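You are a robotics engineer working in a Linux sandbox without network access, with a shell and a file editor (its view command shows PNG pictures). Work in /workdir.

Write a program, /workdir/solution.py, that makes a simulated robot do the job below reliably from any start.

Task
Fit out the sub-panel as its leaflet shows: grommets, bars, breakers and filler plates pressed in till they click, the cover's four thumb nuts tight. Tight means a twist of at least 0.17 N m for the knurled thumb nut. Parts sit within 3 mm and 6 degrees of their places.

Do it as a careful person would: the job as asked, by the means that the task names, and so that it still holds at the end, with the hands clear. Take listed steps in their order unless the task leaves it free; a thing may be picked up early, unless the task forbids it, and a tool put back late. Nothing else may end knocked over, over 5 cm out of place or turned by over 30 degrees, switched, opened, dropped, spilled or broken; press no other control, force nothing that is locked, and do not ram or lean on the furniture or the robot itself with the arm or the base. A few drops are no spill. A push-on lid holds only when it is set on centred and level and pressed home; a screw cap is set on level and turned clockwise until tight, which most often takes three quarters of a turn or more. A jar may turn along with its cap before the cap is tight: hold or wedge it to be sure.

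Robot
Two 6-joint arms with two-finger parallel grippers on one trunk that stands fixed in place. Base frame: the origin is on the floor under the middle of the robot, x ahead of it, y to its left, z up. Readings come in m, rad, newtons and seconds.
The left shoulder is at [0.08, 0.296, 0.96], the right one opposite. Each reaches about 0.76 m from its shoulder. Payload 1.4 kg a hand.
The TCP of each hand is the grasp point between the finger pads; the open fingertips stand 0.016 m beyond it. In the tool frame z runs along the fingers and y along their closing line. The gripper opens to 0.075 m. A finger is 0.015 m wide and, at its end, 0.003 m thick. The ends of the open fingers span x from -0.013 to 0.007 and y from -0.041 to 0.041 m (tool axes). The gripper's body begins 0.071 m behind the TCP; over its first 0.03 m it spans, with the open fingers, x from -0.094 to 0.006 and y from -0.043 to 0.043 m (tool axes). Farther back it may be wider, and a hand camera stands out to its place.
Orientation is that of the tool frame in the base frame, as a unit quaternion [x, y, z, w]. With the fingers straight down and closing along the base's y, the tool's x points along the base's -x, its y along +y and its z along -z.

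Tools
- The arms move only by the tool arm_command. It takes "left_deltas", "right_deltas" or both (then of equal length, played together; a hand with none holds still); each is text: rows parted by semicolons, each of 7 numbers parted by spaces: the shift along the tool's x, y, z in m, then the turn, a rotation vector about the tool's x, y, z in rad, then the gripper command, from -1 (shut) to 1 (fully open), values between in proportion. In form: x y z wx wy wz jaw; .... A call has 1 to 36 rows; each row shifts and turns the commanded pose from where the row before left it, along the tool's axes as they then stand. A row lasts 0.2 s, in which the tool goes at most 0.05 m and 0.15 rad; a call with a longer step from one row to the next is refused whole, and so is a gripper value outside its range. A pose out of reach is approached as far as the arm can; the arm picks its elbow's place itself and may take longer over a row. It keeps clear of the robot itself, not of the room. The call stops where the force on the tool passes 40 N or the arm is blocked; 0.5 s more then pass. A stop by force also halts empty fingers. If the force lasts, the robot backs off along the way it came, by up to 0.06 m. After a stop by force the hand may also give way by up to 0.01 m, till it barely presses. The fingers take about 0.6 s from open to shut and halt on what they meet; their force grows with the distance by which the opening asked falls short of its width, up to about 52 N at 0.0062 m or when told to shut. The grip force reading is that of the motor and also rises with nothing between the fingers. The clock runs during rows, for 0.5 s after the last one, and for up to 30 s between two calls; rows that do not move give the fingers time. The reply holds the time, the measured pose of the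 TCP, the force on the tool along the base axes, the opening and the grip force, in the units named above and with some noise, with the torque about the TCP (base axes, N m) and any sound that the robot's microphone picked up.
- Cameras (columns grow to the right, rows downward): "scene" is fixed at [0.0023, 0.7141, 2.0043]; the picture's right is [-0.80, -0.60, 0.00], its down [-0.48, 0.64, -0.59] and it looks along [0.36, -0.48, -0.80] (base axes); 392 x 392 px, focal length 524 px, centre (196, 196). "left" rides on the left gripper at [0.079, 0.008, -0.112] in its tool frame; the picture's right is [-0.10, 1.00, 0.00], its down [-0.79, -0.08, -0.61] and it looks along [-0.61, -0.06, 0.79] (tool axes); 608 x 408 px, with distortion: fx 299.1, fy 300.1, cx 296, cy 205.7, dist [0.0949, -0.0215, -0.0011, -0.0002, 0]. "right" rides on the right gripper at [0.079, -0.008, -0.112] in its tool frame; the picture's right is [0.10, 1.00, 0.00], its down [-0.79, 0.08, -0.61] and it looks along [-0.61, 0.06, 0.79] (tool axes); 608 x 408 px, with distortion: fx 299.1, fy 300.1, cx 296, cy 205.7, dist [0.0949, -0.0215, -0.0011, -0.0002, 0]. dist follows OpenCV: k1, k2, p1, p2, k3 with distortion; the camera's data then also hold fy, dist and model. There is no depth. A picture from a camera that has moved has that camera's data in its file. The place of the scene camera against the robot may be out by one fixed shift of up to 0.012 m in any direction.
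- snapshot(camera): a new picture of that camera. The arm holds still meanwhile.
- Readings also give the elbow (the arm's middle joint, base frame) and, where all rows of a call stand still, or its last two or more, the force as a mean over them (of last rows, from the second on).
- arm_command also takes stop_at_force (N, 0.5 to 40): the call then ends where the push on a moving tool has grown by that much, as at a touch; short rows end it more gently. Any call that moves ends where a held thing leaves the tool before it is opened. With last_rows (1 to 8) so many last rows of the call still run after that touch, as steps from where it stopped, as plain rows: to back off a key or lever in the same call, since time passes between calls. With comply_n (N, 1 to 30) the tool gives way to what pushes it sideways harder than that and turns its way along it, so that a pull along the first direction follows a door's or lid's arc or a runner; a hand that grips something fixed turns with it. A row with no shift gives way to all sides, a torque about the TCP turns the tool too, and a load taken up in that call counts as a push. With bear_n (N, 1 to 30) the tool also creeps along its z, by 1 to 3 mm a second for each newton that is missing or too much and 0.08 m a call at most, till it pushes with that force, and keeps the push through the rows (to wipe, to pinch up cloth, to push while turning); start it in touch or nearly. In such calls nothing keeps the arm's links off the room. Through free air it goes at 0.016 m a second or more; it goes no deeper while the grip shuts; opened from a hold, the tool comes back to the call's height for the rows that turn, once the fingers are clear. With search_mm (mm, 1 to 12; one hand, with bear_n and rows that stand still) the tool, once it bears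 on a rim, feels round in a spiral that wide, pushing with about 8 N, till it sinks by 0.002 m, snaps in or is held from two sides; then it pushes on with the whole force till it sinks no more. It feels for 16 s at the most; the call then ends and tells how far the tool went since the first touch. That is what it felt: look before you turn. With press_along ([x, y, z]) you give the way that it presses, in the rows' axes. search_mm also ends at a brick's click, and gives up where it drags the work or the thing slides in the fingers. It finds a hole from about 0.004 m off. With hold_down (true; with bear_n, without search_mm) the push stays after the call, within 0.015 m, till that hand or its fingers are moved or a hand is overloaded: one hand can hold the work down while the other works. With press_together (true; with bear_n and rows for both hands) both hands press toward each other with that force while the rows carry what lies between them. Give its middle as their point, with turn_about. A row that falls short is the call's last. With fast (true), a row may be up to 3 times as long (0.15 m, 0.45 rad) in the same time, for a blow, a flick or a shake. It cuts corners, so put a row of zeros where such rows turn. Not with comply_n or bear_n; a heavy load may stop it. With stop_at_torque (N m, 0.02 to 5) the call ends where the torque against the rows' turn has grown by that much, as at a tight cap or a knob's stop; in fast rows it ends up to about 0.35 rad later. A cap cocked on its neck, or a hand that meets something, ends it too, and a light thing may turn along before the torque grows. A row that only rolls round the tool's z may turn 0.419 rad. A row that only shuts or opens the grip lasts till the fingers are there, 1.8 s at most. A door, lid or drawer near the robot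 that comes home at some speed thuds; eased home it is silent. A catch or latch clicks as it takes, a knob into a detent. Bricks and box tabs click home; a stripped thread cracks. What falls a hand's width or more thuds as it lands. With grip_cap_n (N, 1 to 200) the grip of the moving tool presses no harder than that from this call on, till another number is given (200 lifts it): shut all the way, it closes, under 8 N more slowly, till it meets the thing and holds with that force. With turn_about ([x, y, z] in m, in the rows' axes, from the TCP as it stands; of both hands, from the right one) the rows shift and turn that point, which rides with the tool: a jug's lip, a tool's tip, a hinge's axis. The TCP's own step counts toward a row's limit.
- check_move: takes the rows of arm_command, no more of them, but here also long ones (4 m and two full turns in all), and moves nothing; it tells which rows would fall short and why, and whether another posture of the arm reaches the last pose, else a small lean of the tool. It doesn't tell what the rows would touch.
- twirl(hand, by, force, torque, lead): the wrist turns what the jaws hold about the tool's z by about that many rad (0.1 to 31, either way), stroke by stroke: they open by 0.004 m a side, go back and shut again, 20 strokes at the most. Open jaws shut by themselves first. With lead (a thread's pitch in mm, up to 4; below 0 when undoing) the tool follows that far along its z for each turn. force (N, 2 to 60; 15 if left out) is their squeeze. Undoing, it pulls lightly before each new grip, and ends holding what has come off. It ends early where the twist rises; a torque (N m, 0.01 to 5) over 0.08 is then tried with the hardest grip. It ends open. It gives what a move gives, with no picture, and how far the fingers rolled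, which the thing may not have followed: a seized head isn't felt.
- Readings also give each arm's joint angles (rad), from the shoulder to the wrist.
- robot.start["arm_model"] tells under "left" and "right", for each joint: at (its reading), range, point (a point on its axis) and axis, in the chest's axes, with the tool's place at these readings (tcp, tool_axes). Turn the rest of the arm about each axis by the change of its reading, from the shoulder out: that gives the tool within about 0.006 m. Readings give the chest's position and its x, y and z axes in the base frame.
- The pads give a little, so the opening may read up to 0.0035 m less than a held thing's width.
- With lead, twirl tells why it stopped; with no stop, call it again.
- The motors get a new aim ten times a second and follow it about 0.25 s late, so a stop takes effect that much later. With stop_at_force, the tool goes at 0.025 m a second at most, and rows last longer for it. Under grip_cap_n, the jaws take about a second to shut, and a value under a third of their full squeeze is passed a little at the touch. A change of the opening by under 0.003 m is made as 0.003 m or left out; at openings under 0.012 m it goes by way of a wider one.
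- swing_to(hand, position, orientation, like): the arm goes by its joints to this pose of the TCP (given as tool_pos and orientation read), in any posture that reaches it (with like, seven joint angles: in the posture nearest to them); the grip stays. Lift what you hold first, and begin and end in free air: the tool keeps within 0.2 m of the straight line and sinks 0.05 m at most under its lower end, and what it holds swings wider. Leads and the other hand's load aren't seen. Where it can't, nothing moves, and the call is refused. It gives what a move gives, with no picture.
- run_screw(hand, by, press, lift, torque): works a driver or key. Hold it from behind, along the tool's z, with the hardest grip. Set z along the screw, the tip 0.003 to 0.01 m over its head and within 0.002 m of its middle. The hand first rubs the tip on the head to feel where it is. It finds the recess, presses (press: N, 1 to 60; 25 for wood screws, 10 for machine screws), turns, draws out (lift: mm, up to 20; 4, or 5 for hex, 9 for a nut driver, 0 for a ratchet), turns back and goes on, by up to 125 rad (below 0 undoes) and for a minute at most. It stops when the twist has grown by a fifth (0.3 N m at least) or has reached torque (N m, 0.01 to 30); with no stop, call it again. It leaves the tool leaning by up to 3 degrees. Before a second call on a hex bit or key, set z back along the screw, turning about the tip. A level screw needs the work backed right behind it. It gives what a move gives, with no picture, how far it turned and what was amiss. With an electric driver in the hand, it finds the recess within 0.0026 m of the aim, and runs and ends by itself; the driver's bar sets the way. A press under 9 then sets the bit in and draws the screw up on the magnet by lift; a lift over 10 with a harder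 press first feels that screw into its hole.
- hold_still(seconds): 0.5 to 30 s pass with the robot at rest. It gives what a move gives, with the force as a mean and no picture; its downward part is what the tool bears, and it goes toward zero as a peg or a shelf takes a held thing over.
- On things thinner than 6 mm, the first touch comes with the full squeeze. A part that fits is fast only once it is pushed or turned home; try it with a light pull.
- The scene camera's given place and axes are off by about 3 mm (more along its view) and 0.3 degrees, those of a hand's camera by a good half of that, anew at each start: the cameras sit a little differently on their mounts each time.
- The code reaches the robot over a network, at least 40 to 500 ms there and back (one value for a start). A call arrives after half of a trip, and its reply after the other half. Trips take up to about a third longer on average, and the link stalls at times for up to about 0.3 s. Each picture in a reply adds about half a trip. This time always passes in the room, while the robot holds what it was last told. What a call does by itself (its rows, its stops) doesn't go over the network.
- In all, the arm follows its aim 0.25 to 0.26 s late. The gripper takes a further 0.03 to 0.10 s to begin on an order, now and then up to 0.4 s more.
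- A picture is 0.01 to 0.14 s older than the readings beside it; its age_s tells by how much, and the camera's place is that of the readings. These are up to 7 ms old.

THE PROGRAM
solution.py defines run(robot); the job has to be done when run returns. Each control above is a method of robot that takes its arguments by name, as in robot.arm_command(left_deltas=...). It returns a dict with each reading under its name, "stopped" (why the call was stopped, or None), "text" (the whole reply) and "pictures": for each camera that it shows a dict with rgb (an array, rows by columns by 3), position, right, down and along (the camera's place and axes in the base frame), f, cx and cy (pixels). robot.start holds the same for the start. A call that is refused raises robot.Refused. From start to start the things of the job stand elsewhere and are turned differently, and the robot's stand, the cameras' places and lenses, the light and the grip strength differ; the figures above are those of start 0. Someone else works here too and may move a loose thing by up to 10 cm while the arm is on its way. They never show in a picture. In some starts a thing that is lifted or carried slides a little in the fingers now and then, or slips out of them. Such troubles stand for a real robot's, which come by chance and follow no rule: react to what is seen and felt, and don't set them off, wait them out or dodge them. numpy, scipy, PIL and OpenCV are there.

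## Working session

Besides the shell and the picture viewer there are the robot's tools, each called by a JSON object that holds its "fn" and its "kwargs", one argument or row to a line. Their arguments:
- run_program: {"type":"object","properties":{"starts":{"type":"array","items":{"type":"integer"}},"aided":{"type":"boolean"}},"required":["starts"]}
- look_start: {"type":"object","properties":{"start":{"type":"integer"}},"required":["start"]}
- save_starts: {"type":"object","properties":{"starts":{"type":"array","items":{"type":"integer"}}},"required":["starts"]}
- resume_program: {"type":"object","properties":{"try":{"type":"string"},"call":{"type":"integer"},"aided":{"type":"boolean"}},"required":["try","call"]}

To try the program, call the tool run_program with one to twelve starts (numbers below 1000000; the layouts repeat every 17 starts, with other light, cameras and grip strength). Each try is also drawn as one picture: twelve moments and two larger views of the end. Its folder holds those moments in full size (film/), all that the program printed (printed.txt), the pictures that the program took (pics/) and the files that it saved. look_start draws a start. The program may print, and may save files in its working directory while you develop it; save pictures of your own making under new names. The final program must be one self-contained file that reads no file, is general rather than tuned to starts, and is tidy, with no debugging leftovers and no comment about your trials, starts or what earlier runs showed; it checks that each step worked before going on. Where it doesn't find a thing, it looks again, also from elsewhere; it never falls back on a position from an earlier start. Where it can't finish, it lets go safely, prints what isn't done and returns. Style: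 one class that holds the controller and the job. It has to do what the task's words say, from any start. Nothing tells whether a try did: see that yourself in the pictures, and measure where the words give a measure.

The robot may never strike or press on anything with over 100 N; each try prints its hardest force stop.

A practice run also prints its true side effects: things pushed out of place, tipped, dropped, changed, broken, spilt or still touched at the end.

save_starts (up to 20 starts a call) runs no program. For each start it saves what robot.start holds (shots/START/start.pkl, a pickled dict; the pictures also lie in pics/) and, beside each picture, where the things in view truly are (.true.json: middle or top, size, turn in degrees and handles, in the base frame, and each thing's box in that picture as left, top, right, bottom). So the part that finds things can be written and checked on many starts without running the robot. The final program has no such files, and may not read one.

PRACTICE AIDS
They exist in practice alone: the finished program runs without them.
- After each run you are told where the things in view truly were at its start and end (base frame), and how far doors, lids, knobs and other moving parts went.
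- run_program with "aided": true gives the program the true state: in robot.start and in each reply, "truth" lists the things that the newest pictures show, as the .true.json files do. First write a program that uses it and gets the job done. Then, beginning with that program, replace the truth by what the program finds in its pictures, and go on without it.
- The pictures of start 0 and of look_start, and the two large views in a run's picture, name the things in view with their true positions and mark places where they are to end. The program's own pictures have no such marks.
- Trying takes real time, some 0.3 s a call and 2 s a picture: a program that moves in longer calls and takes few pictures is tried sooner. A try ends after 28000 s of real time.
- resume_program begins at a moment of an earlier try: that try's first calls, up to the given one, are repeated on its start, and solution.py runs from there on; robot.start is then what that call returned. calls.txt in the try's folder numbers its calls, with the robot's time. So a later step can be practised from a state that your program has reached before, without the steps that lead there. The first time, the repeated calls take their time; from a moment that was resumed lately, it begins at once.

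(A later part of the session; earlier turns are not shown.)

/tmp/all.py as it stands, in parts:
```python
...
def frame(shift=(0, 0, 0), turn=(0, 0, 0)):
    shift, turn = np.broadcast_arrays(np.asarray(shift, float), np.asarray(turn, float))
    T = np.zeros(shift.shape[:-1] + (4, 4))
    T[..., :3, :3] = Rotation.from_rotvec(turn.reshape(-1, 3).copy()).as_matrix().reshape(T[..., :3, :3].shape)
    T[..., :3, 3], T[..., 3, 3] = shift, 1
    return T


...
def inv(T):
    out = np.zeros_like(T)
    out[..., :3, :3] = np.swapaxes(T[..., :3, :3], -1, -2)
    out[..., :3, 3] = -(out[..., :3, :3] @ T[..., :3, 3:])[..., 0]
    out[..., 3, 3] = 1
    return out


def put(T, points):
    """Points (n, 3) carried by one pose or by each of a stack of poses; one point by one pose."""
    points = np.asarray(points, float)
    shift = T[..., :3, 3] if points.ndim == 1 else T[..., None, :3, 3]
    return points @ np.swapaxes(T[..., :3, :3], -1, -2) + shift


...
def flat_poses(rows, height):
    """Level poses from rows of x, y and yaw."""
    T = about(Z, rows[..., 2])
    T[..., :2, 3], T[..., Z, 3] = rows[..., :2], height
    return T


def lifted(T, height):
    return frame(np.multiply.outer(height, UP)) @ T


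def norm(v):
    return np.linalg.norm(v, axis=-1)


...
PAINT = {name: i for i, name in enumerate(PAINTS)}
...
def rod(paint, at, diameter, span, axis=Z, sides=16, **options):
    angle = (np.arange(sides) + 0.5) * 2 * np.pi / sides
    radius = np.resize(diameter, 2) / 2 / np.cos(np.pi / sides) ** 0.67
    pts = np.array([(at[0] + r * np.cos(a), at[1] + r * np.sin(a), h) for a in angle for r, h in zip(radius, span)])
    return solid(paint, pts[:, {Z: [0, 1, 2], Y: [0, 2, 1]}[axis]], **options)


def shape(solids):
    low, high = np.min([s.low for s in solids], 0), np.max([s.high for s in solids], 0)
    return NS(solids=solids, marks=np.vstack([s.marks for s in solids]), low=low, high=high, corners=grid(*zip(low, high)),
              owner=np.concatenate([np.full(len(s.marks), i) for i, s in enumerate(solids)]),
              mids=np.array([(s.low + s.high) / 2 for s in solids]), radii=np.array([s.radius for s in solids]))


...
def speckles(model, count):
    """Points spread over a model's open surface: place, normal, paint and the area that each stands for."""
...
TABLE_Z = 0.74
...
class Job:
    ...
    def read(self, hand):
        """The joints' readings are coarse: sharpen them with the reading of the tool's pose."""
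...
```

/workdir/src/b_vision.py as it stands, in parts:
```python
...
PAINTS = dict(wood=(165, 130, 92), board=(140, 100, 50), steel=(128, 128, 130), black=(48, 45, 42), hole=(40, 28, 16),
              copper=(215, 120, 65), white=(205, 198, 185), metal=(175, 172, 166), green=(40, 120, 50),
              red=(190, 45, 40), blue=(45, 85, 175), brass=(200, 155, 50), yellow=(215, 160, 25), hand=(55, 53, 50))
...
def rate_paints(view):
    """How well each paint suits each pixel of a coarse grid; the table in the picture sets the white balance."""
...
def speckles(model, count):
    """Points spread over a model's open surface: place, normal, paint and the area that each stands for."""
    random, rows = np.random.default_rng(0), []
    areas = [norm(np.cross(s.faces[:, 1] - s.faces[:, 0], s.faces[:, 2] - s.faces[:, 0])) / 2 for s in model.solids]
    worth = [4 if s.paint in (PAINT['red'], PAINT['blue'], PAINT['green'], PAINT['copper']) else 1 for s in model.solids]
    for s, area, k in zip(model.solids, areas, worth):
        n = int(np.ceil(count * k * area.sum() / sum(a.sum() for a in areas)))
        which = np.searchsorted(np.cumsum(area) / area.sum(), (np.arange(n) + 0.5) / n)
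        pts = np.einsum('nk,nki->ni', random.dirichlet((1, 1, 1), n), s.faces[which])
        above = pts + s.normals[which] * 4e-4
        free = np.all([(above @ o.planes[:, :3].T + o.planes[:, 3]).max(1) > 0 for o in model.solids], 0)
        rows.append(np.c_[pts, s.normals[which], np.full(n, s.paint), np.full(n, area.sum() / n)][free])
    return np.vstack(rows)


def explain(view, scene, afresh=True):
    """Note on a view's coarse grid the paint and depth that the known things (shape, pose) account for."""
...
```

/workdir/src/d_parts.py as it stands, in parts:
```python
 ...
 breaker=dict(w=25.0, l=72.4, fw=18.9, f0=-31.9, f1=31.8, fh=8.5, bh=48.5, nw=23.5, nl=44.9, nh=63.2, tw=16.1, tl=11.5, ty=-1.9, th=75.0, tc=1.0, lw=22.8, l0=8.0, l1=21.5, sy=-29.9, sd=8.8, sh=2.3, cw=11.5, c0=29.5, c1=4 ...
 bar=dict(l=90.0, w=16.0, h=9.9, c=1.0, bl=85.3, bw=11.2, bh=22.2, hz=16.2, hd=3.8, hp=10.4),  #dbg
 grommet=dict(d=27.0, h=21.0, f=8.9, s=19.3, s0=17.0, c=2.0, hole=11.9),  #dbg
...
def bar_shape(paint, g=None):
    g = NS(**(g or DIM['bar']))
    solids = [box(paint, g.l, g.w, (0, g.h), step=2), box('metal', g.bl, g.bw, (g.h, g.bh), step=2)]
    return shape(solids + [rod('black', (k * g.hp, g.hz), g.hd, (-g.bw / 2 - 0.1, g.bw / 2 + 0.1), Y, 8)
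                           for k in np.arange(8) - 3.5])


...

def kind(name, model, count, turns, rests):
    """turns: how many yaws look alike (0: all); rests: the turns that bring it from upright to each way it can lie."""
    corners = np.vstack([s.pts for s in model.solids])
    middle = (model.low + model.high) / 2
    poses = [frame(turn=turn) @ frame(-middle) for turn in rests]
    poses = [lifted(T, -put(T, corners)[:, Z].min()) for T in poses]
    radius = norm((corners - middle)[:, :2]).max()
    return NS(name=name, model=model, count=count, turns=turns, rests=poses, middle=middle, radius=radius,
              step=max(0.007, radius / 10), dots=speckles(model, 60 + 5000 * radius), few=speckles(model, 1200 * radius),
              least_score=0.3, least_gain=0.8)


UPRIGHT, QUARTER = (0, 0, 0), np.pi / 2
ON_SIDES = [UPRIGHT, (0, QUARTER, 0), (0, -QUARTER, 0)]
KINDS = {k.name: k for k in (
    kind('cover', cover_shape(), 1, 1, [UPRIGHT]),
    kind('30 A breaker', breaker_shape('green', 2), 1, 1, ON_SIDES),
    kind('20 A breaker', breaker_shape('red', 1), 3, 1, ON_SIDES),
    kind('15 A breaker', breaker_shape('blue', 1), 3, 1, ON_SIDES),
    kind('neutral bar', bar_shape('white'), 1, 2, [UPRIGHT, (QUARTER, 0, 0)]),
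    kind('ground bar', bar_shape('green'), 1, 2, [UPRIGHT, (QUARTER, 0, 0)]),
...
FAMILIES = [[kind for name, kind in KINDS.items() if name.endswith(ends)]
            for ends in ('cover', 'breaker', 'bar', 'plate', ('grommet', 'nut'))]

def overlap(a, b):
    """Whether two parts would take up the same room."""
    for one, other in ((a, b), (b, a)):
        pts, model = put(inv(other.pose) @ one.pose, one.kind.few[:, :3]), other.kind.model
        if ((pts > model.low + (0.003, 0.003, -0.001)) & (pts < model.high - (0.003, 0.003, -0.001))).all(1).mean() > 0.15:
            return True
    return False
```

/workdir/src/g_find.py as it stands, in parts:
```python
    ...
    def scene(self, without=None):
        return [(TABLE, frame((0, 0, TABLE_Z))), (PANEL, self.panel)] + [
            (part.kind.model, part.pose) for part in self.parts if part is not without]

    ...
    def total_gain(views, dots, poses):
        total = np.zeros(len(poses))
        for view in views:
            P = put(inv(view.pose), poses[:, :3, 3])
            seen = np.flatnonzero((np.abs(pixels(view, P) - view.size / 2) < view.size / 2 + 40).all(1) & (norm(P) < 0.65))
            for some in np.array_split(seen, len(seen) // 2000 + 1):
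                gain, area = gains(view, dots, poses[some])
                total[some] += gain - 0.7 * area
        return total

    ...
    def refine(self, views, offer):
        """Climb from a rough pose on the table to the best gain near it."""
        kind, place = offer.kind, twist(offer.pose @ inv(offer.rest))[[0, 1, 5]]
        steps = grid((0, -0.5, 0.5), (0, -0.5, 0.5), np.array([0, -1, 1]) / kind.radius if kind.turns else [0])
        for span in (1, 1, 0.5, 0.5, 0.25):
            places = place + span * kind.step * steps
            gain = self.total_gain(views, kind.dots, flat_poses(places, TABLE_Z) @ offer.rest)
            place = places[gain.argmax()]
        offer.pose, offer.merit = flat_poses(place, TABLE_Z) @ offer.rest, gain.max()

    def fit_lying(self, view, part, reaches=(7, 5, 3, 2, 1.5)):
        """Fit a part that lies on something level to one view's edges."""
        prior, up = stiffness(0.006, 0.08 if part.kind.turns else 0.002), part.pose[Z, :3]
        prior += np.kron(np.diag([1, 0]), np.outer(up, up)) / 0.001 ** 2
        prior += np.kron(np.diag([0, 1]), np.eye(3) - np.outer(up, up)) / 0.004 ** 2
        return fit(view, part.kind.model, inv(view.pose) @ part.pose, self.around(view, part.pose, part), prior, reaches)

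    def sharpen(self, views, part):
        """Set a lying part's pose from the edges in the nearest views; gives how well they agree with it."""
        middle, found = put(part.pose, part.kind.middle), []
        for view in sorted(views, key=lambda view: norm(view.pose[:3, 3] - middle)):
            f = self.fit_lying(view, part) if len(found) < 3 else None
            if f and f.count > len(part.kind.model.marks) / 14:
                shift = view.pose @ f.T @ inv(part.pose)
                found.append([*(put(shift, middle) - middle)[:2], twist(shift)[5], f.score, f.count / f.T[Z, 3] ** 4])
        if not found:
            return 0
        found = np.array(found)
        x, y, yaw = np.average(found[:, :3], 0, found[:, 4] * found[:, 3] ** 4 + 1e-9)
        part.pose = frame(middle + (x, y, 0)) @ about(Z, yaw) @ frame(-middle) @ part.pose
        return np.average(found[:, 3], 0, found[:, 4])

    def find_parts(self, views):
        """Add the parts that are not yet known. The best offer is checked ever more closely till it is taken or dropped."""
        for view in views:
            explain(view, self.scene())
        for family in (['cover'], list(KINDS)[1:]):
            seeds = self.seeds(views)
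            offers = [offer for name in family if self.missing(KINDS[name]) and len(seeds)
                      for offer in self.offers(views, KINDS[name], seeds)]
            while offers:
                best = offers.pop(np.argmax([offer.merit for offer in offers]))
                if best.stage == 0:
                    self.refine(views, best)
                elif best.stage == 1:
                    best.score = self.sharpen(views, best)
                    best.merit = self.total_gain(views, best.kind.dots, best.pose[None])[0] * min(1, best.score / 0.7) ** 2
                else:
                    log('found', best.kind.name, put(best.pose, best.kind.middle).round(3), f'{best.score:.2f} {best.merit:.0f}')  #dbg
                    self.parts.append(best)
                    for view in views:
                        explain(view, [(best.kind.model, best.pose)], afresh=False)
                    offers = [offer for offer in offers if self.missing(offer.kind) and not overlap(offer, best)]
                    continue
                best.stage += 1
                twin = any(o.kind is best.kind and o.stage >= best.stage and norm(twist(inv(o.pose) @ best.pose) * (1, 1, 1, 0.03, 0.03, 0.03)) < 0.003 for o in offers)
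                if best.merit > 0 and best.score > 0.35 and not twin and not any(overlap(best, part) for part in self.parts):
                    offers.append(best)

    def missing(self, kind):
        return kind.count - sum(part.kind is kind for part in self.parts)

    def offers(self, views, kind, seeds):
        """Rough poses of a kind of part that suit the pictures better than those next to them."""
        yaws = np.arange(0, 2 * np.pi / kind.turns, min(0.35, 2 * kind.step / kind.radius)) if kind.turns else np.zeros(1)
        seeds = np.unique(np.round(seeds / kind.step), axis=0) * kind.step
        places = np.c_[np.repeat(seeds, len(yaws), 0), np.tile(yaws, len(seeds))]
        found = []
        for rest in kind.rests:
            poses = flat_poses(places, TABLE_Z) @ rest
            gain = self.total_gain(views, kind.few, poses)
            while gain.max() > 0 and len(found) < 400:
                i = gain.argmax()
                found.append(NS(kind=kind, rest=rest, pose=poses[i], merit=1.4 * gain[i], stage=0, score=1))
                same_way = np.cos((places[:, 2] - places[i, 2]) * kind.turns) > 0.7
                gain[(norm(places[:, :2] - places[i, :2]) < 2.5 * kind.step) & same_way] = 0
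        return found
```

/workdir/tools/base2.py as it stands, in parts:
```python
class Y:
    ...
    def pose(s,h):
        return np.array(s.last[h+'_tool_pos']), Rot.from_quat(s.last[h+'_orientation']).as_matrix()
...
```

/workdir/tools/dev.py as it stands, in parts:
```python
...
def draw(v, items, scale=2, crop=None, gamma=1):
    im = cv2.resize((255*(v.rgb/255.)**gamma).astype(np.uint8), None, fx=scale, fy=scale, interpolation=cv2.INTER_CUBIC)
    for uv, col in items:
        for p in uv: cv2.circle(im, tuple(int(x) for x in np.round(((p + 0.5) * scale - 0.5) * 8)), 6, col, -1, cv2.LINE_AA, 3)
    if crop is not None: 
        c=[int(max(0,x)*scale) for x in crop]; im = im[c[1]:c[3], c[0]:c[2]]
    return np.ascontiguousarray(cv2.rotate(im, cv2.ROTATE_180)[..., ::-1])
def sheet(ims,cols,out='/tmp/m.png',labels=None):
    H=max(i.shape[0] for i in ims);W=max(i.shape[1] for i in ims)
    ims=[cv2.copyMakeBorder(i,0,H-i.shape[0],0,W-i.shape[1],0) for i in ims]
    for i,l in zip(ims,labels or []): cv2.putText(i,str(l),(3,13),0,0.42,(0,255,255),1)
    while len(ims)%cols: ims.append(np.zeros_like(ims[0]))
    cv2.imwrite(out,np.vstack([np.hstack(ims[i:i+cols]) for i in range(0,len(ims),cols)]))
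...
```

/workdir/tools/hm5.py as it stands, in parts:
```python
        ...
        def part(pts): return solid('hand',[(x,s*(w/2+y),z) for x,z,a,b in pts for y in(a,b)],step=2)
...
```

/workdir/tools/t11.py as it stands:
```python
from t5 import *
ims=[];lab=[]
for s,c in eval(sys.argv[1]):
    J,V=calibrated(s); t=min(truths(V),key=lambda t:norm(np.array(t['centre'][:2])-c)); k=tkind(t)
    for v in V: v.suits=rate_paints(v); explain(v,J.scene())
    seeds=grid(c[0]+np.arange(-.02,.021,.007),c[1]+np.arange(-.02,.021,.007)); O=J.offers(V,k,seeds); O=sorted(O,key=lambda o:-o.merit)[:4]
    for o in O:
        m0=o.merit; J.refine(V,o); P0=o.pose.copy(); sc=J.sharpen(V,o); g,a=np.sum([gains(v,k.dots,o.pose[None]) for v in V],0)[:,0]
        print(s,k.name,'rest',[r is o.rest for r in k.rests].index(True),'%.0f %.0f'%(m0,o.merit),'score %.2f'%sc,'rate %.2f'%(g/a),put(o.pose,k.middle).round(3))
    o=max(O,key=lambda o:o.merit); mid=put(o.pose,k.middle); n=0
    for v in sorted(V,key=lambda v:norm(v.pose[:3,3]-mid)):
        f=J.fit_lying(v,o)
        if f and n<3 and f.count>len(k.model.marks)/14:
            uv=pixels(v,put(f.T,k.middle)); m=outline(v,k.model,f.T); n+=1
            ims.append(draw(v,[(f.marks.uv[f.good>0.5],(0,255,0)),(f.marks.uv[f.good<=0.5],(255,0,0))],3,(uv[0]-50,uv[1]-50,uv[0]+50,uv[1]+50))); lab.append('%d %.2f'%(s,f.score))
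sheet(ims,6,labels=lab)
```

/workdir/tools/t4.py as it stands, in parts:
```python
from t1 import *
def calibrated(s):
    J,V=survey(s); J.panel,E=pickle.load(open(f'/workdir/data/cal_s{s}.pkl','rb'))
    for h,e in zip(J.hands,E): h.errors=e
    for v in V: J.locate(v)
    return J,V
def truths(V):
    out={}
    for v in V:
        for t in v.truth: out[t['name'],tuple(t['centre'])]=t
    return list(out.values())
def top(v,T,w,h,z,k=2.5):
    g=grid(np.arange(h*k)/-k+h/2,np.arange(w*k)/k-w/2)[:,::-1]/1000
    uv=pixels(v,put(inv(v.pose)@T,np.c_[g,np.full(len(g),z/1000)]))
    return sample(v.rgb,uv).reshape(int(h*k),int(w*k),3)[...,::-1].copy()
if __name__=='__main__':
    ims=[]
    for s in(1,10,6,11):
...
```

View /tmp/m.png

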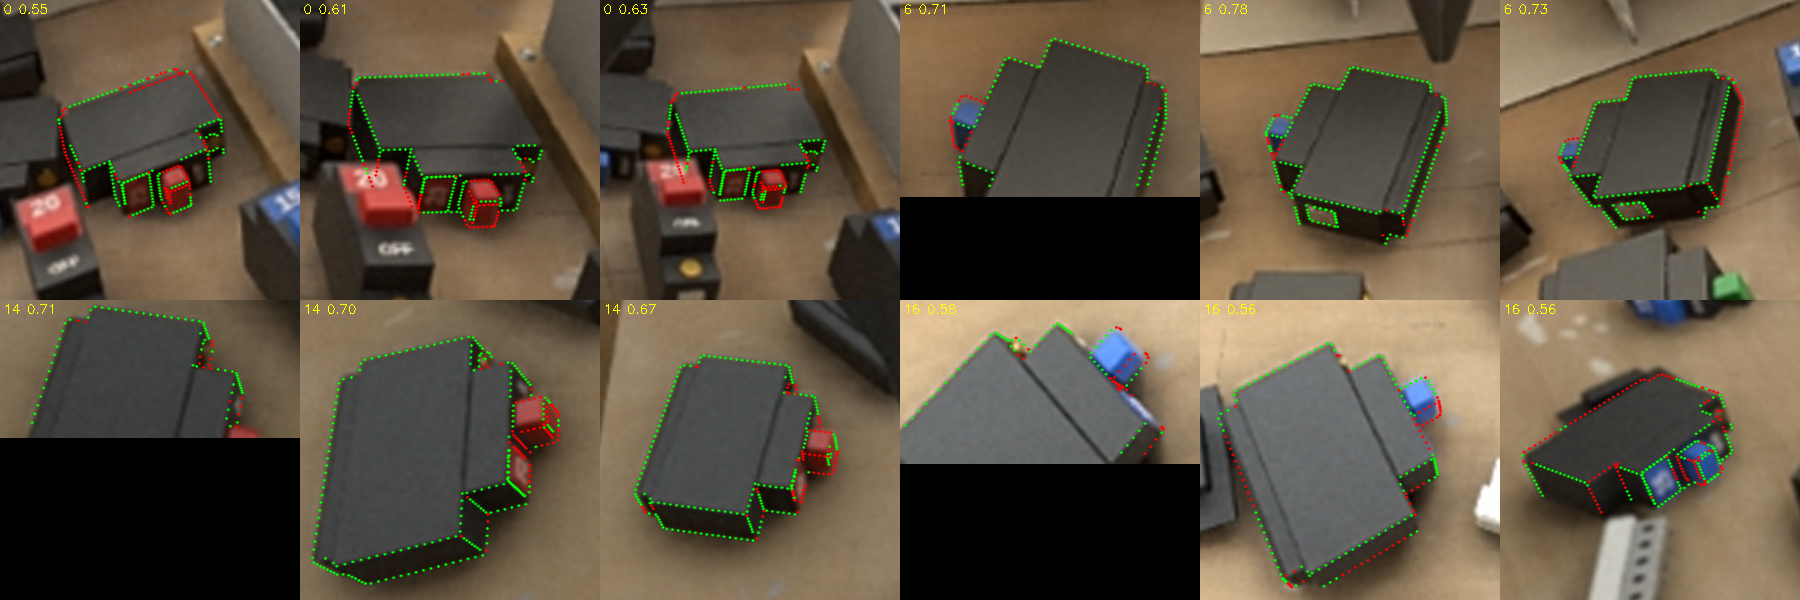

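```bash
cd /workdir && python3 - <<'E'
s=open('/workdir/src/g_find.py').read()
s=s.replace("for family in (['cover'], list(KINDS)[1:]):","for family in FAMILIES:")
s=s.replace("""            offers = [offer for name in family if self.missing(KINDS[name]) and len(seeds)
                      for offer in self.offers(views, KINDS[name], seeds)]""","""            offers = [offer for kind in family if self.missing(kind) and len(seeds) for offer in self.offers(views, kind, seeds)]""")
s=s.replace("while gain.max() > 0 and len(found) < 400:","while gain.max() > 0:")
s=s.replace("merit=1.4 * gain[i]","merit=gain[i]")
s=s.replace("gain - 0.7 * area","gain - 1.3 * area")
open('/workdir/src/g_find.py','w').write(s)
s=open('/workdir/src/d_parts.py').read()
s=s.replace("for ends in ('cover', 'breaker', 'bar', 'plate', ('grommet', 'nut'))]","for ends in ('cover', 'breaker', ('bar', 'plate'), ('grommet', 'nut'))]")
s=s.replace("""    for one, other in ((a, b), (b, a)):
""","""    for one, other in ((a, b), (b, a)) if norm(a.pose[:3, 3] - b.pose[:3, 3]) < 2 * (a.kind.radius + b.kind.radius) else ():
""")
s=s.replace("few=speckles(model, 1200 * radius)","few=speckles(model, 1600 * radius)")
open('/workdir/src/d_parts.py','w').write(s)
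E
cd tools; export OMP_NUM_THREADS=1 OPENBLAS_NUM_THREADS=1; timeout 300 python3 -m cProfile -s cumtime t10.py '[0]' | head -32 | cut -c1-170
```

```text
0 60s 17 err 1.1 2.4 ['ground bar', 'grommet'] cover 0.49/100788 eaker 0.53/5691 l bar 0.61/4791 ommet 0.64/997
     BAD grommet [0.719, 0.04, 0.75] tilt 0 -> none
     BAD neutral bar [0.448, 0.191, 0.748] tilt 90 -> neutral bar d=2 tilt 0 dyaw 0 sc 0.61
     BAD ground bar [0.44, 0.324, 0.751] tilt 0 -> none
         23496554 function calls (23481863 primitive calls) in 60.593 seconds

   Ordered by: cumulative time

   ncalls  tottime  percall  cumtime  percall filename:lineno(function)
    383/1    0.003    0.000   60.598   60.598 {built-in method builtins.exec}
        1    0.001    0.001   60.598   60.598 t10.py:1(<module>)
        1    0.183    0.183   58.983   58.983 all.py:829(find_parts)
      505    0.058    0.000   35.684    0.071 all.py:814(sharpen)
     2004    0.055    0.000   35.345    0.018 all.py:807(fit_lying)
     2006    1.625    0.001   34.287    0.017 all.py:317(fit)
     8635    1.992    0.000   15.718    0.002 all.py:267(outline)
     3807    1.061    0.000   14.997    0.004 all.py:775(total_gain)
        9    3.201    0.356   12.234    1.359 all.py:858(offers)
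     8877    9.576    0.001   11.992    0.001 all.py:213(cast)
    47070    7.664    0.000   11.440    0.000 all.py:410(gains)
    24825    5.019    0.000    9.135    0.000 all.py:294(matches)
      657    0.048    0.000    7.789    0.012 all.py:797(refine)
  1014072    7.492    0.000    7.492    0.000 {method 'reduce' of 'numpy.ufunc' objects}
   146249    0.146    0.000    3.715    0.000 all.py:75(norm)
   146249    0.820    0.000    3.551    0.000 _linalg.py:2623(norm)
    34627    1.042    0.000    3.368    0.000 all.py:54(twist)
   270777    0.141    0.000    3.328    0.000 {method 'sum' of 'numpy.ndarray' objects}
   270777    0.079    0.000    3.187    0.000 _methods.py:49(_sum)
    24825    0.410    0.000    2.989    0.000 all.py:310(jacobian)
   141210    1.593    0.000    2.307    0.000 all.py:417(<genexpr>)
    27130    0.464    0.000    1.483    0.000 numeric.py:1556(cross)
    24825    0.186    0.000    1.450    0.000 all.py:260(sample)
```

```bash
cd /workdir/tools; export OMP_NUM_THREADS=1 OPENBLAS_NUM_THREADS=1; sed -i 's/O=sorted(O,key=lambda o:-o.merit)\[:4\]/O=[o for r in k.rests for o in sorted([o for o in O if o.rest is r],key=lambda o:-o.merit)[:2]]/' t11.py; python3 t11.py '[(0,(.448,.191)),(0,(.44,.324)),(2,(.345,.133)),(14,(.231,.077))]'
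```

```text
0 neutral bar rest 0 9490 10692 score 0.61 rate 3.24 [0.442 0.185 0.751]
0 neutral bar rest 0 5719 10099 score 0.61 rate 3.22 [0.442 0.185 0.751]
0 neutral bar rest 1 8069 9506 score 0.46 rate 2.44 [0.441 0.185 0.748]
0 neutral bar rest 1 2170 9387 score 0.46 rate 2.50 [0.441 0.185 0.748]
0 ground bar rest 1 2098 3764 score 0.46 rate 2.00 [0.435 0.318 0.748]
2 neutral bar rest 0 18303 19215 score 0.47 rate 3.16 [0.348 0.134 0.751]
2 neutral bar rest 0 5922 14816 score 0.44 rate 3.13 [0.349 0.132 0.751]
2 neutral bar rest 1 14082 18324 score 0.37 rate 3.07 [0.346 0.133 0.748]
2 neutral bar rest 1 5185 14874 score 0.38 rate 2.94 [0.346 0.129 0.748]
14 neutral bar rest 0 18057 17891 score 0.40 rate 2.97 [0.223 0.073 0.751]
14 neutral bar rest 0 14107 13086 score 0.33 rate 2.69 [0.235 0.071 0.751]
14 neutral bar rest 1 17563 19996 score 0.59 rate 2.92 [0.223 0.074 0.748]
14 neutral bar rest 1 11399 16224 score 0.50 rate 2.93 [0.234 0.072 0.748]
```

View /tmp/m.png

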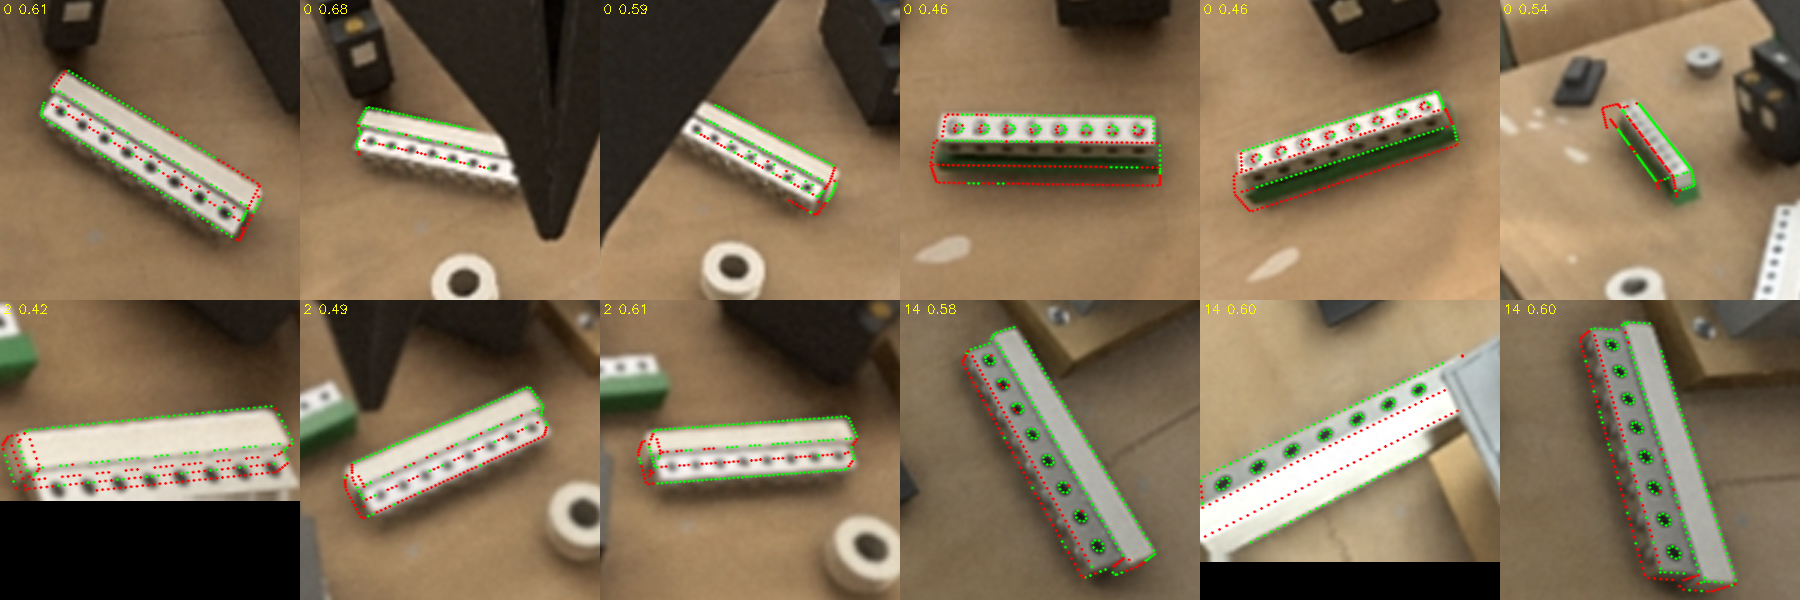

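```bash
cd /workdir && python3 - <<'E'
s=open('/workdir/src/d_parts.py').read()
s=s.replace("bar=dict(l=90.0, w=16.0, h=9.9, c=1.0, bl=85.3, bw=11.2, bh=22.2, hz=16.2, hd=3.8, hp=10.4)","bar=dict(l=90.0, w=16.0, h=9.5, bl=85.3, bw=11.2, bh=21, hz=15.5, hd=3.8, hp=10.4, sd=6, top=23)")
s=s.replace('''    return shape(solids + [rod('black', (k * g.hp, g.hz), g.hd, (-g.bw / 2 - 0.1, g.bw / 2 + 0.1), Y, 8)
                           for k in np.arange(8) - 3.5])''','''    for x in (np.arange(8) - 3.5) * g.hp:
        solids += [rod('black', (x, g.hz), g.hd, (-g.bw / 2 - 0.1, g.bw / 2 + 0.1), Y, 8),
                   rod('metal', (x, 0), g.sd, (g.bh, g.top), sides=8, edges=False)]
    return shape(solids)''')
a=s.index("def kind("); b=s.index("UPRIGHT, QUARTER")
s=s[:a]+'''def lit(dots, pose):
    """The dots that can show when a part rests thus; the shaded sides of light things tell little."""
    up = dots[:, 3:6] @ pose[Z, :3]
    weight = np.where((up > 0.5) | ~np.isin(dots[:, 6], [PAINT['white'], PAINT['metal']]), 1, 0.3)
    return np.c_[dots[:, :7], dots[:, 7] * weight][up > -0.5]


def kind(name, model, count, turns, ways):
    """turns: how many yaws look alike (0: all); ways: the turns that bring it from upright to each way it can rest."""
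    corners = np.vstack([s.pts for s in model.solids])
    middle = (model.low + model.high) / 2
    radius = norm((corners - middle)[:, :2]).max()
    dots, few = speckles(model, 60 + 5000 * radius), speckles(model, 1600 * radius)
    poses = [frame(turn=turn) @ frame(-middle) for turn in ways]
    rests = [NS(pose=lifted(T, -put(T, corners)[:, Z].min()), dots=lit(dots, T), few=lit(few, T)) for T in poses]
    return NS(name=name, model=model, count=count, turns=turns, rests=rests, middle=middle, radius=radius, few=few,
              step=max(0.007, radius / 10))


'''+s[b:]
s=s.replace("[UPRIGHT, (QUARTER, 0, 0)]","[UPRIGHT, (QUARTER, 0, 0), (-QUARTER, 0, 0)]")
open('/workdir/src/d_parts.py','w').write(s)
s=open('/workdir/src/g_find.py').read()
s=s.replace("inv(offer.rest)","inv(offer.rest.pose)").replace("@ offer.rest)","@ offer.rest.pose)").replace("@ offer.rest, gain","@ offer.rest.pose, gain").replace("views, kind.dots, flat","views, offer.rest.dots, flat")
s=s.replace("flat_poses(places, TABLE_Z) @ rest\n","flat_poses(places, TABLE_Z) @ rest.pose\n").replace("views, kind.few, poses","views, rest.few, poses").replace("best.kind.dots","best.rest.dots")
s=s.replace("min(1, best.score / 0.7) ** 2","min(1, best.score / 0.62) ** 2")
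s=s.replace("""            while offers:
                best""","""            patience = 40 * sum(self.missing(kind) for kind in family)
            while offers and patience:
                patience -= 1
                best""")
s=s.replace("""            if f and f.count > len(part.kind.model.marks) / 14:
""","""            if f and f.count > len(part.kind.model.marks) / 14:
                if f.score < 0.25 and not found:
                    return f.score
""")
s=s.replace("reaches=(7, 5, 3, 2, 1.5)):","reaches=(6, 3, 1.5)):")
open('/workdir/src/g_find.py','w').write(s)
E
cd tools; export OMP_NUM_THREADS=1 OPENBLAS_NUM_THREADS=1; (timeout 500 python3 -u t10.py 'range(0,17,2)' >/tmp/a & timeout 500 python3 -u t10.py 'range(1,17,2)' > /tmp/b; wait); cat /tmp/a /tmp/b
```

```text
0 21s 13 err 1.4 2.5 ['30 A breaker', '20 A breaker', '15 A breaker', 'ground bar', 'grommet'] cover 0.49/129174 eaker 0.59/12244 l bar 0.60/4877 ommet 0.65/1602
     BAD grommet [0.719, 0.04, 0.75] tilt 0 -> none
     BAD ground bar [0.44, 0.324, 0.751] tilt 0 -> none
     BAD 15 A breaker [0.733, 0.221, 0.752] tilt 90 -> none
     BAD 15 A breaker [0.639, 0.229, 0.752] tilt 90 -> none
2 14s 14 err 1.0 1.9 ['20 A breaker', '15 A breaker', 'thumb nut'] cover 0.57/62731 eaker 0.45/10973 l bar 0.55/5175 ommet 0.59/647
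     BAD 20 A breaker [0.549, 0.107, 0.777] tilt 0 -> none
     BAD 15 A breaker [0.552, 0.16, 0.777] tilt 0 -> none
     BAD 15 A breaker [0.413, 0.087, 0.777] tilt 0 -> none
     BAD 20 A breaker [0.443, 0.217, 0.752] tilt 90 -> none
4 12s 14 err 1.3 3.1 ['20 A breaker', '15 A breaker'] cover 0.55/137931 eaker 0.50/13432 l bar 0.62/4479 ommet 0.72/1207
     BAD 20 A breaker [0.605, 0.374, 0.777] tilt 0 -> none
     BAD 15 A breaker [0.531, 0.197, 0.752] tilt 90 -> none
     BAD 20 A breaker [0.49, 0.26, 0.777] tilt 0 -> none
     BAD 20 A breaker [0.606, 0.179, 0.777] tilt 0 -> none
6 14s 15 err 1.0 2.7 ['20 A breaker', '15 A breaker'] cover 0.64/179723 eaker 0.58/22251 l bar 0.59/4141 ommet 0.74/810
     BAD 20 A breaker [0.506, 0.194, 0.777] tilt 0 -> none
     BAD 15 A breaker [0.482, 0.257, 0.777] tilt 0 -> none
     BAD 15 A breaker [0.527, 0.34, 0.752] tilt 90 -> none
     BAD 20 A breaker [0.529, 0.443, 0.752] tilt 90 -> none
8 11s 19 err 1.1 1.6 [] cover 0.52/136138 eaker 0.61/7773 l bar 0.64/5838 ommet 0.71/1115
10 14s 18 err 1.6 2.7 ['15 A breaker'] cover 0.56/134835 eaker 0.39/5281 l bar 0.64/4251 ommet 0.69/707
     BAD 15 A breaker [0.387, 0.189, 0.777] tilt 0 -> none
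     BAD 15 A breaker [0.478, 0.192, 0.752] tilt 90 -> 15 A breaker d=15 tilt 90 dyaw 0 sc 0.39
12 11s 16 err 1.0 2.4 ['filler plate', 'grommet'] cover 0.58/106952 eaker 0.56/3851 l bar 0.62/6204 ommet 0.60/1382
     BAD grommet [0.332, -0.034, 0.75] tilt 0 -> none
     BAD grommet [0.338, -0.258, 0.75] tilt 0 -> none
14 25s 12 err 1.9 4.2 ['20 A breaker', '15 A breaker', 'ground bar'] cover 0.37/47131 eaker 0.63/37731 l bar 0.55/8901 ommet 0.72/1136
     BAD cover [0.33, -0.518, 0.751] tilt 0 -> cover d=8 tilt 0 dyaw -1 sc 0.37
     BAD ground bar [0.263, 0.281, 0.751] tilt 0 -> none
     BAD 20 A breaker [0.449, 0.07, 0.777] tilt 0 -> none
     BAD 15 A breaker [0.197, 0.268, 0.752] tilt 90 -> none
16 13s 11 err 1.1 1.9 ['20 A breaker', '15 A breaker', 'filler plate', 'grommet'] cover 0.46/114013 eaker 0.62/20253 l bar 0.58/10550 ommet 0.55/106
     BAD grommet [0.288, 0.089, 0.75] tilt 0 -> none
     BAD 20 A breaker [0.553, 0.207, 0.777] tilt 0 -> none
     BAD 15 A breaker [0.552, 0.304, 0.752] tilt 90 -> none
     BAD 15 A breaker [0.317, 0.512, 0.752] tilt 90 -> none
1 17s 16 err 1.0 1.7 ['20 A breaker', 'grommet'] cover 0.54/119907 eaker 0.60/10329 l bar 0.43/4657 ommet 0.65/995
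     BAD grommet [0.438, 0.075, 0.75] tilt 0 -> none
     BAD grommet [0.438, 0.021, 0.75] tilt 0 -> none
     BAD 20 A breaker [0.705, 0.142, 0.752] tilt 90 -> none
3 21s 4 err 1.6 2.1 ['cover', '30 A breaker', '20 A breaker', '15 A breaker', 'neutral bar', 'ground bar', 'filler plate', 'grommet', 'thumb nut'] cover 0.00/0 eaker 0.00/0 l bar 0.00/0 ommet 0.47/543
     BAD cover [0.525, -0.555, 0.751] tilt 0 -> none
     BAD grommet [0.258, -0.146, 0.75] tilt 0 -> none
     BAD neutral bar [0.309, 0.313, 0.748] tilt 90 -> none
     BAD ground bar [0.398, 0.297, 0.748] tilt 90 -> none
5 15s 19 err 1.2 2.2 [] cover 0.56/155897 eaker 0.59/10661 l bar 0.56/4761 ommet 0.71/981
7 15s 18 err 1.5 3.2 ['15 A breaker'] cover 0.53/161195 eaker 0.56/8864 l bar 0.36/1439 ommet 0.63/1731
     BAD 20 A breaker [0.668, 0.048, 0.777] tilt 0 -> none
     BAD 15 A breaker [0.63, 0.214, 0.752] tilt 90 -> 20 A breaker d=3 tilt 90 dyaw 0 sc 0.59
9 15s 18 err 1.2 2.2 ['grommet'] cover 0.52/135523 eaker 0.57/8330 l bar 0.59/6168 ommet 0.64/871
11 12s 17 err 1.1 2.4 ['20 A breaker', '15 A breaker'] cover 0.55/158797 eaker 0.62/3537 l bar 0.60/2843 ommet 0.75/613
     BAD 20 A breaker [0.579, 0.233, 0.777] tilt 0 -> none
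     BAD 15 A breaker [0.583, 0.297, 0.777] tilt 0 -> none
13 14s 19 err 1.2 2.7 [] cover 0.63/164361 eaker 0.52/12952 l bar 0.56/3642 ommet 0.64/1064
15 14s 8 err 1.3 2.3 ['30 A breaker', '20 A breaker', '15 A breaker', 'neutral bar', 'filler plate', 'grommet'] cover 0.58/150701 eaker 0.00/0 l bar 0.72/8926 ommet 0.64/1439
     BAD neutral bar [0.305, 0.282, 0.751] tilt 0 -> none
     BAD 20 A breaker [0.509, 0.263, 0.777] tilt 0 -> none
     BAD 15 A breaker [0.525, 0.357, 0.752] tilt 90 -> none
     BAD 15 A breaker [0.548, 0.511, 0.752] tilt 90 -> none
```

```bash
cd /workdir && python3 - <<'E'
s=open('/workdir/src/d_parts.py').read()
s=s.replace("few=lit(few, T)) for T in poses]","few=lit(few, T),\n                key=lit(dots[np.isin(dots[:, 6], COLOURS)][::4], T)) for T in poses]")
open('/workdir/src/d_parts.py','w').write(s)
s=open('/workdir/src/b_vision.py').read()
s=s.replace("TINT = ","COLOURS = [PAINT[name] for name in ('green', 'red', 'blue', 'yellow', 'copper')]\nTINT = ")
s=s.replace("(PAINT['red'], PAINT['blue'], PAINT['green'], PAINT['copper'])","COLOURS")
open('/workdir/src/b_vision.py','w').write(s)
s=open('/workdir/src/g_find.py').read()
s=s.replace("""            gain = self.total_gain(views, rest.few, poses)
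""","""            gain = np.zeros(len(poses))
            likely = self.total_gain(views, rest.key, poses) > 0 if len(rest.key) else gain == 0
            gain[likely] = self.total_gain(views, rest.few, poses[likely])
""")
s=s.replace("gain - 1.3 * area","gain - area")
s=s.replace("patience = 40 *","patience = 60 *")
open('/workdir/src/g_find.py','w').write(s)
E
cd tools; export OMP_NUM_THREADS=1 OPENBLAS_NUM_THREADS=1; (timeout 500 python3 -u t10.py 'range(0,17,2)' >/tmp/a & timeout 500 python3 -u t10.py 'range(1,17,2)' > /tmp/b; wait); cat /tmp/a /tmp/b; cat > t12.py <<'E'
from t5 import *
ims=[];COL=np.array(list(PAINTS.values()),np.uint8)
for s,i in eval(sys.argv[1]):
    J,V=calibrated(s); v=V[i]; v.suits=rate_paints(v); explain(v,J.scene()); print(v.wood)
    ims.append(draw(v,[],0.75)); im=COL[v.suits.argmax(-1)]; im[v.depth==0]=0
    ims.append(np.ascontiguousarray(cv2.resize(im,None,fx=1.5,fy=1.5,interpolation=0)[::-1,::-1,::-1]))
sheet(ims,4)
E
python3 t12.py '[(3,3),(3,2),(1,9),(12,9)]'
```

```text
0 9s 17 err 1.2 2.5 ['ground bar', 'grommet'] cover 0.49/147262 eaker 0.53/7047 l bar 0.60/5709 ommet 0.65/1905
     BAD grommet [0.719, 0.04, 0.75] tilt 0 -> none
     BAD ground bar [0.44, 0.324, 0.751] tilt 0 -> none
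2 8s 17 err 1.3 2.3 ['20 A breaker', 'thumb nut'] cover 0.57/79428 eaker 0.45/1903 l bar 0.55/6109 ommet 0.59/1017
     BAD 20 A breaker [0.443, 0.217, 0.752] tilt 90 -> none
     BAD thumb nut [0.588, -0.331, 0.747] tilt 0 -> none
4 5s 19 err 1.6 3.5 [] cover 0.55/160565 eaker 0.41/236 l bar 0.62/5261 ommet 0.72/1541
     BAD 20 A breaker [0.605, 0.374, 0.777] tilt 0 -> 20 A breaker d=1 tilt 0 dyaw -179 sc 0.41
6 9s 19 err 1.0 2.5 [] cover 0.64/203440 eaker 0.57/5600 l bar 0.59/4794 ommet 0.74/968
8 6s 19 err 1.0 1.6 [] cover 0.52/153094 eaker 0.61/11125 l bar 0.64/6805 ommet 0.71/1370
10 6s 19 err 1.3 2.4 [] cover 0.56/154010 eaker 0.53/7115 l bar 0.64/4882 ommet 0.69/1074
12 7s 16 err 1.0 2.4 ['filler plate', 'grommet'] cover 0.58/124835 eaker 0.56/5787 l bar 0.62/7275 ommet 0.60/1666
     BAD grommet [0.332, -0.034, 0.75] tilt 0 -> none
     BAD grommet [0.338, -0.258, 0.75] tilt 0 -> none
14 17s 14 err 1.8 4.0 ['20 A breaker', '15 A breaker', 'ground bar'] cover 0.37/55055 eaker 0.62/26942 l bar 0.55/10154 ommet 0.72/1371
     BAD cover [0.33, -0.518, 0.751] tilt 0 -> cover d=8 tilt 0 dyaw -1 sc 0.37
     BAD ground bar [0.263, 0.281, 0.751] tilt 0 -> none
     BAD 20 A breaker [0.449, 0.07, 0.777] tilt 0 -> none
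     BAD 15 A breaker [0.197, 0.268, 0.752] tilt 90 -> none
16 7s 19 err 1.1 1.9 [] cover 0.46/127557 eaker 0.56/4509 l bar 0.58/3003 ommet 0.55/347
1 7s 18 err 1.0 2.1 ['grommet'] cover 0.54/137386 eaker 0.60/10591 l bar 0.43/5363 ommet 0.65/55
     BAD grommet [0.438, 0.021, 0.75] tilt 0 -> none
3 16s 9 err 4.9 5.8 ['cover', '20 A breaker', '15 A breaker', 'neutral bar', 'ground bar', 'filler plate'] cover 0.00/0 eaker 0.38/2296 l bar 0.00/0 ommet 0.36/270
     BAD cover [0.525, -0.555, 0.751] tilt 0 -> none
     BAD grommet [0.258, -0.146, 0.75] tilt 0 -> grommet d=6 tilt 0 dyaw 0 sc 0.69
     BAD neutral bar [0.309, 0.313, 0.748] tilt 90 -> thumb nut d=14 tilt 0 dyaw 0 sc 0.36
     BAD ground bar [0.398, 0.297, 0.748] tilt 90 -> none
5 20s 15 err 1.1 2.0 ['cover', 'neutral bar', 'ground bar', 'filler plate'] cover 0.00/0 eaker 0.59/12364 l bar 0.64/12679 ommet 0.71/1154
     BAD cover [0.477, -0.501, 0.751] tilt 0 -> none
     BAD neutral bar [0.348, 0.212, 0.748] tilt 90 -> none
     BAD ground bar [0.588, 0.311, 0.748] tilt 90 -> none
     BAD filler plate [0.475, 0.391, 0.749] tilt 0 -> none
7 8s 19 err 1.8 3.6 [] cover 0.53/182645 eaker 0.56/5132 l bar 0.36/1664 ommet 0.63/1971
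9 8s 18 err 1.2 2.2 ['grommet'] cover 0.52/155731 eaker 0.57/11218 l bar 0.59/7069 ommet 0.64/1153
11 6s 19 err 1.1 2.4 [] cover 0.55/180078 eaker 0.62/4232 l bar 0.60/3224 ommet 0.75/902
13 6s 19 err 1.2 2.7 [] cover 0.63/187461 eaker 0.52/15957 l bar 0.56/4171 ommet 0.64/1316
15 8s 18 err 1.2 2.3 ['grommet'] cover 0.58/171147 eaker 0.53/4816 l bar 0.66/3648 ommet 0.64/1726
     BAD grommet [0.567, 0.174, 0.75] tilt 0 -> none
[4.50323269 0.37541422 0.03016096]
[4.8046444  0.5304732  0.03188527]
[4.93856974 0.4057421  0.00900281]
[4.80333864 0.43177494 0.05055285]
```

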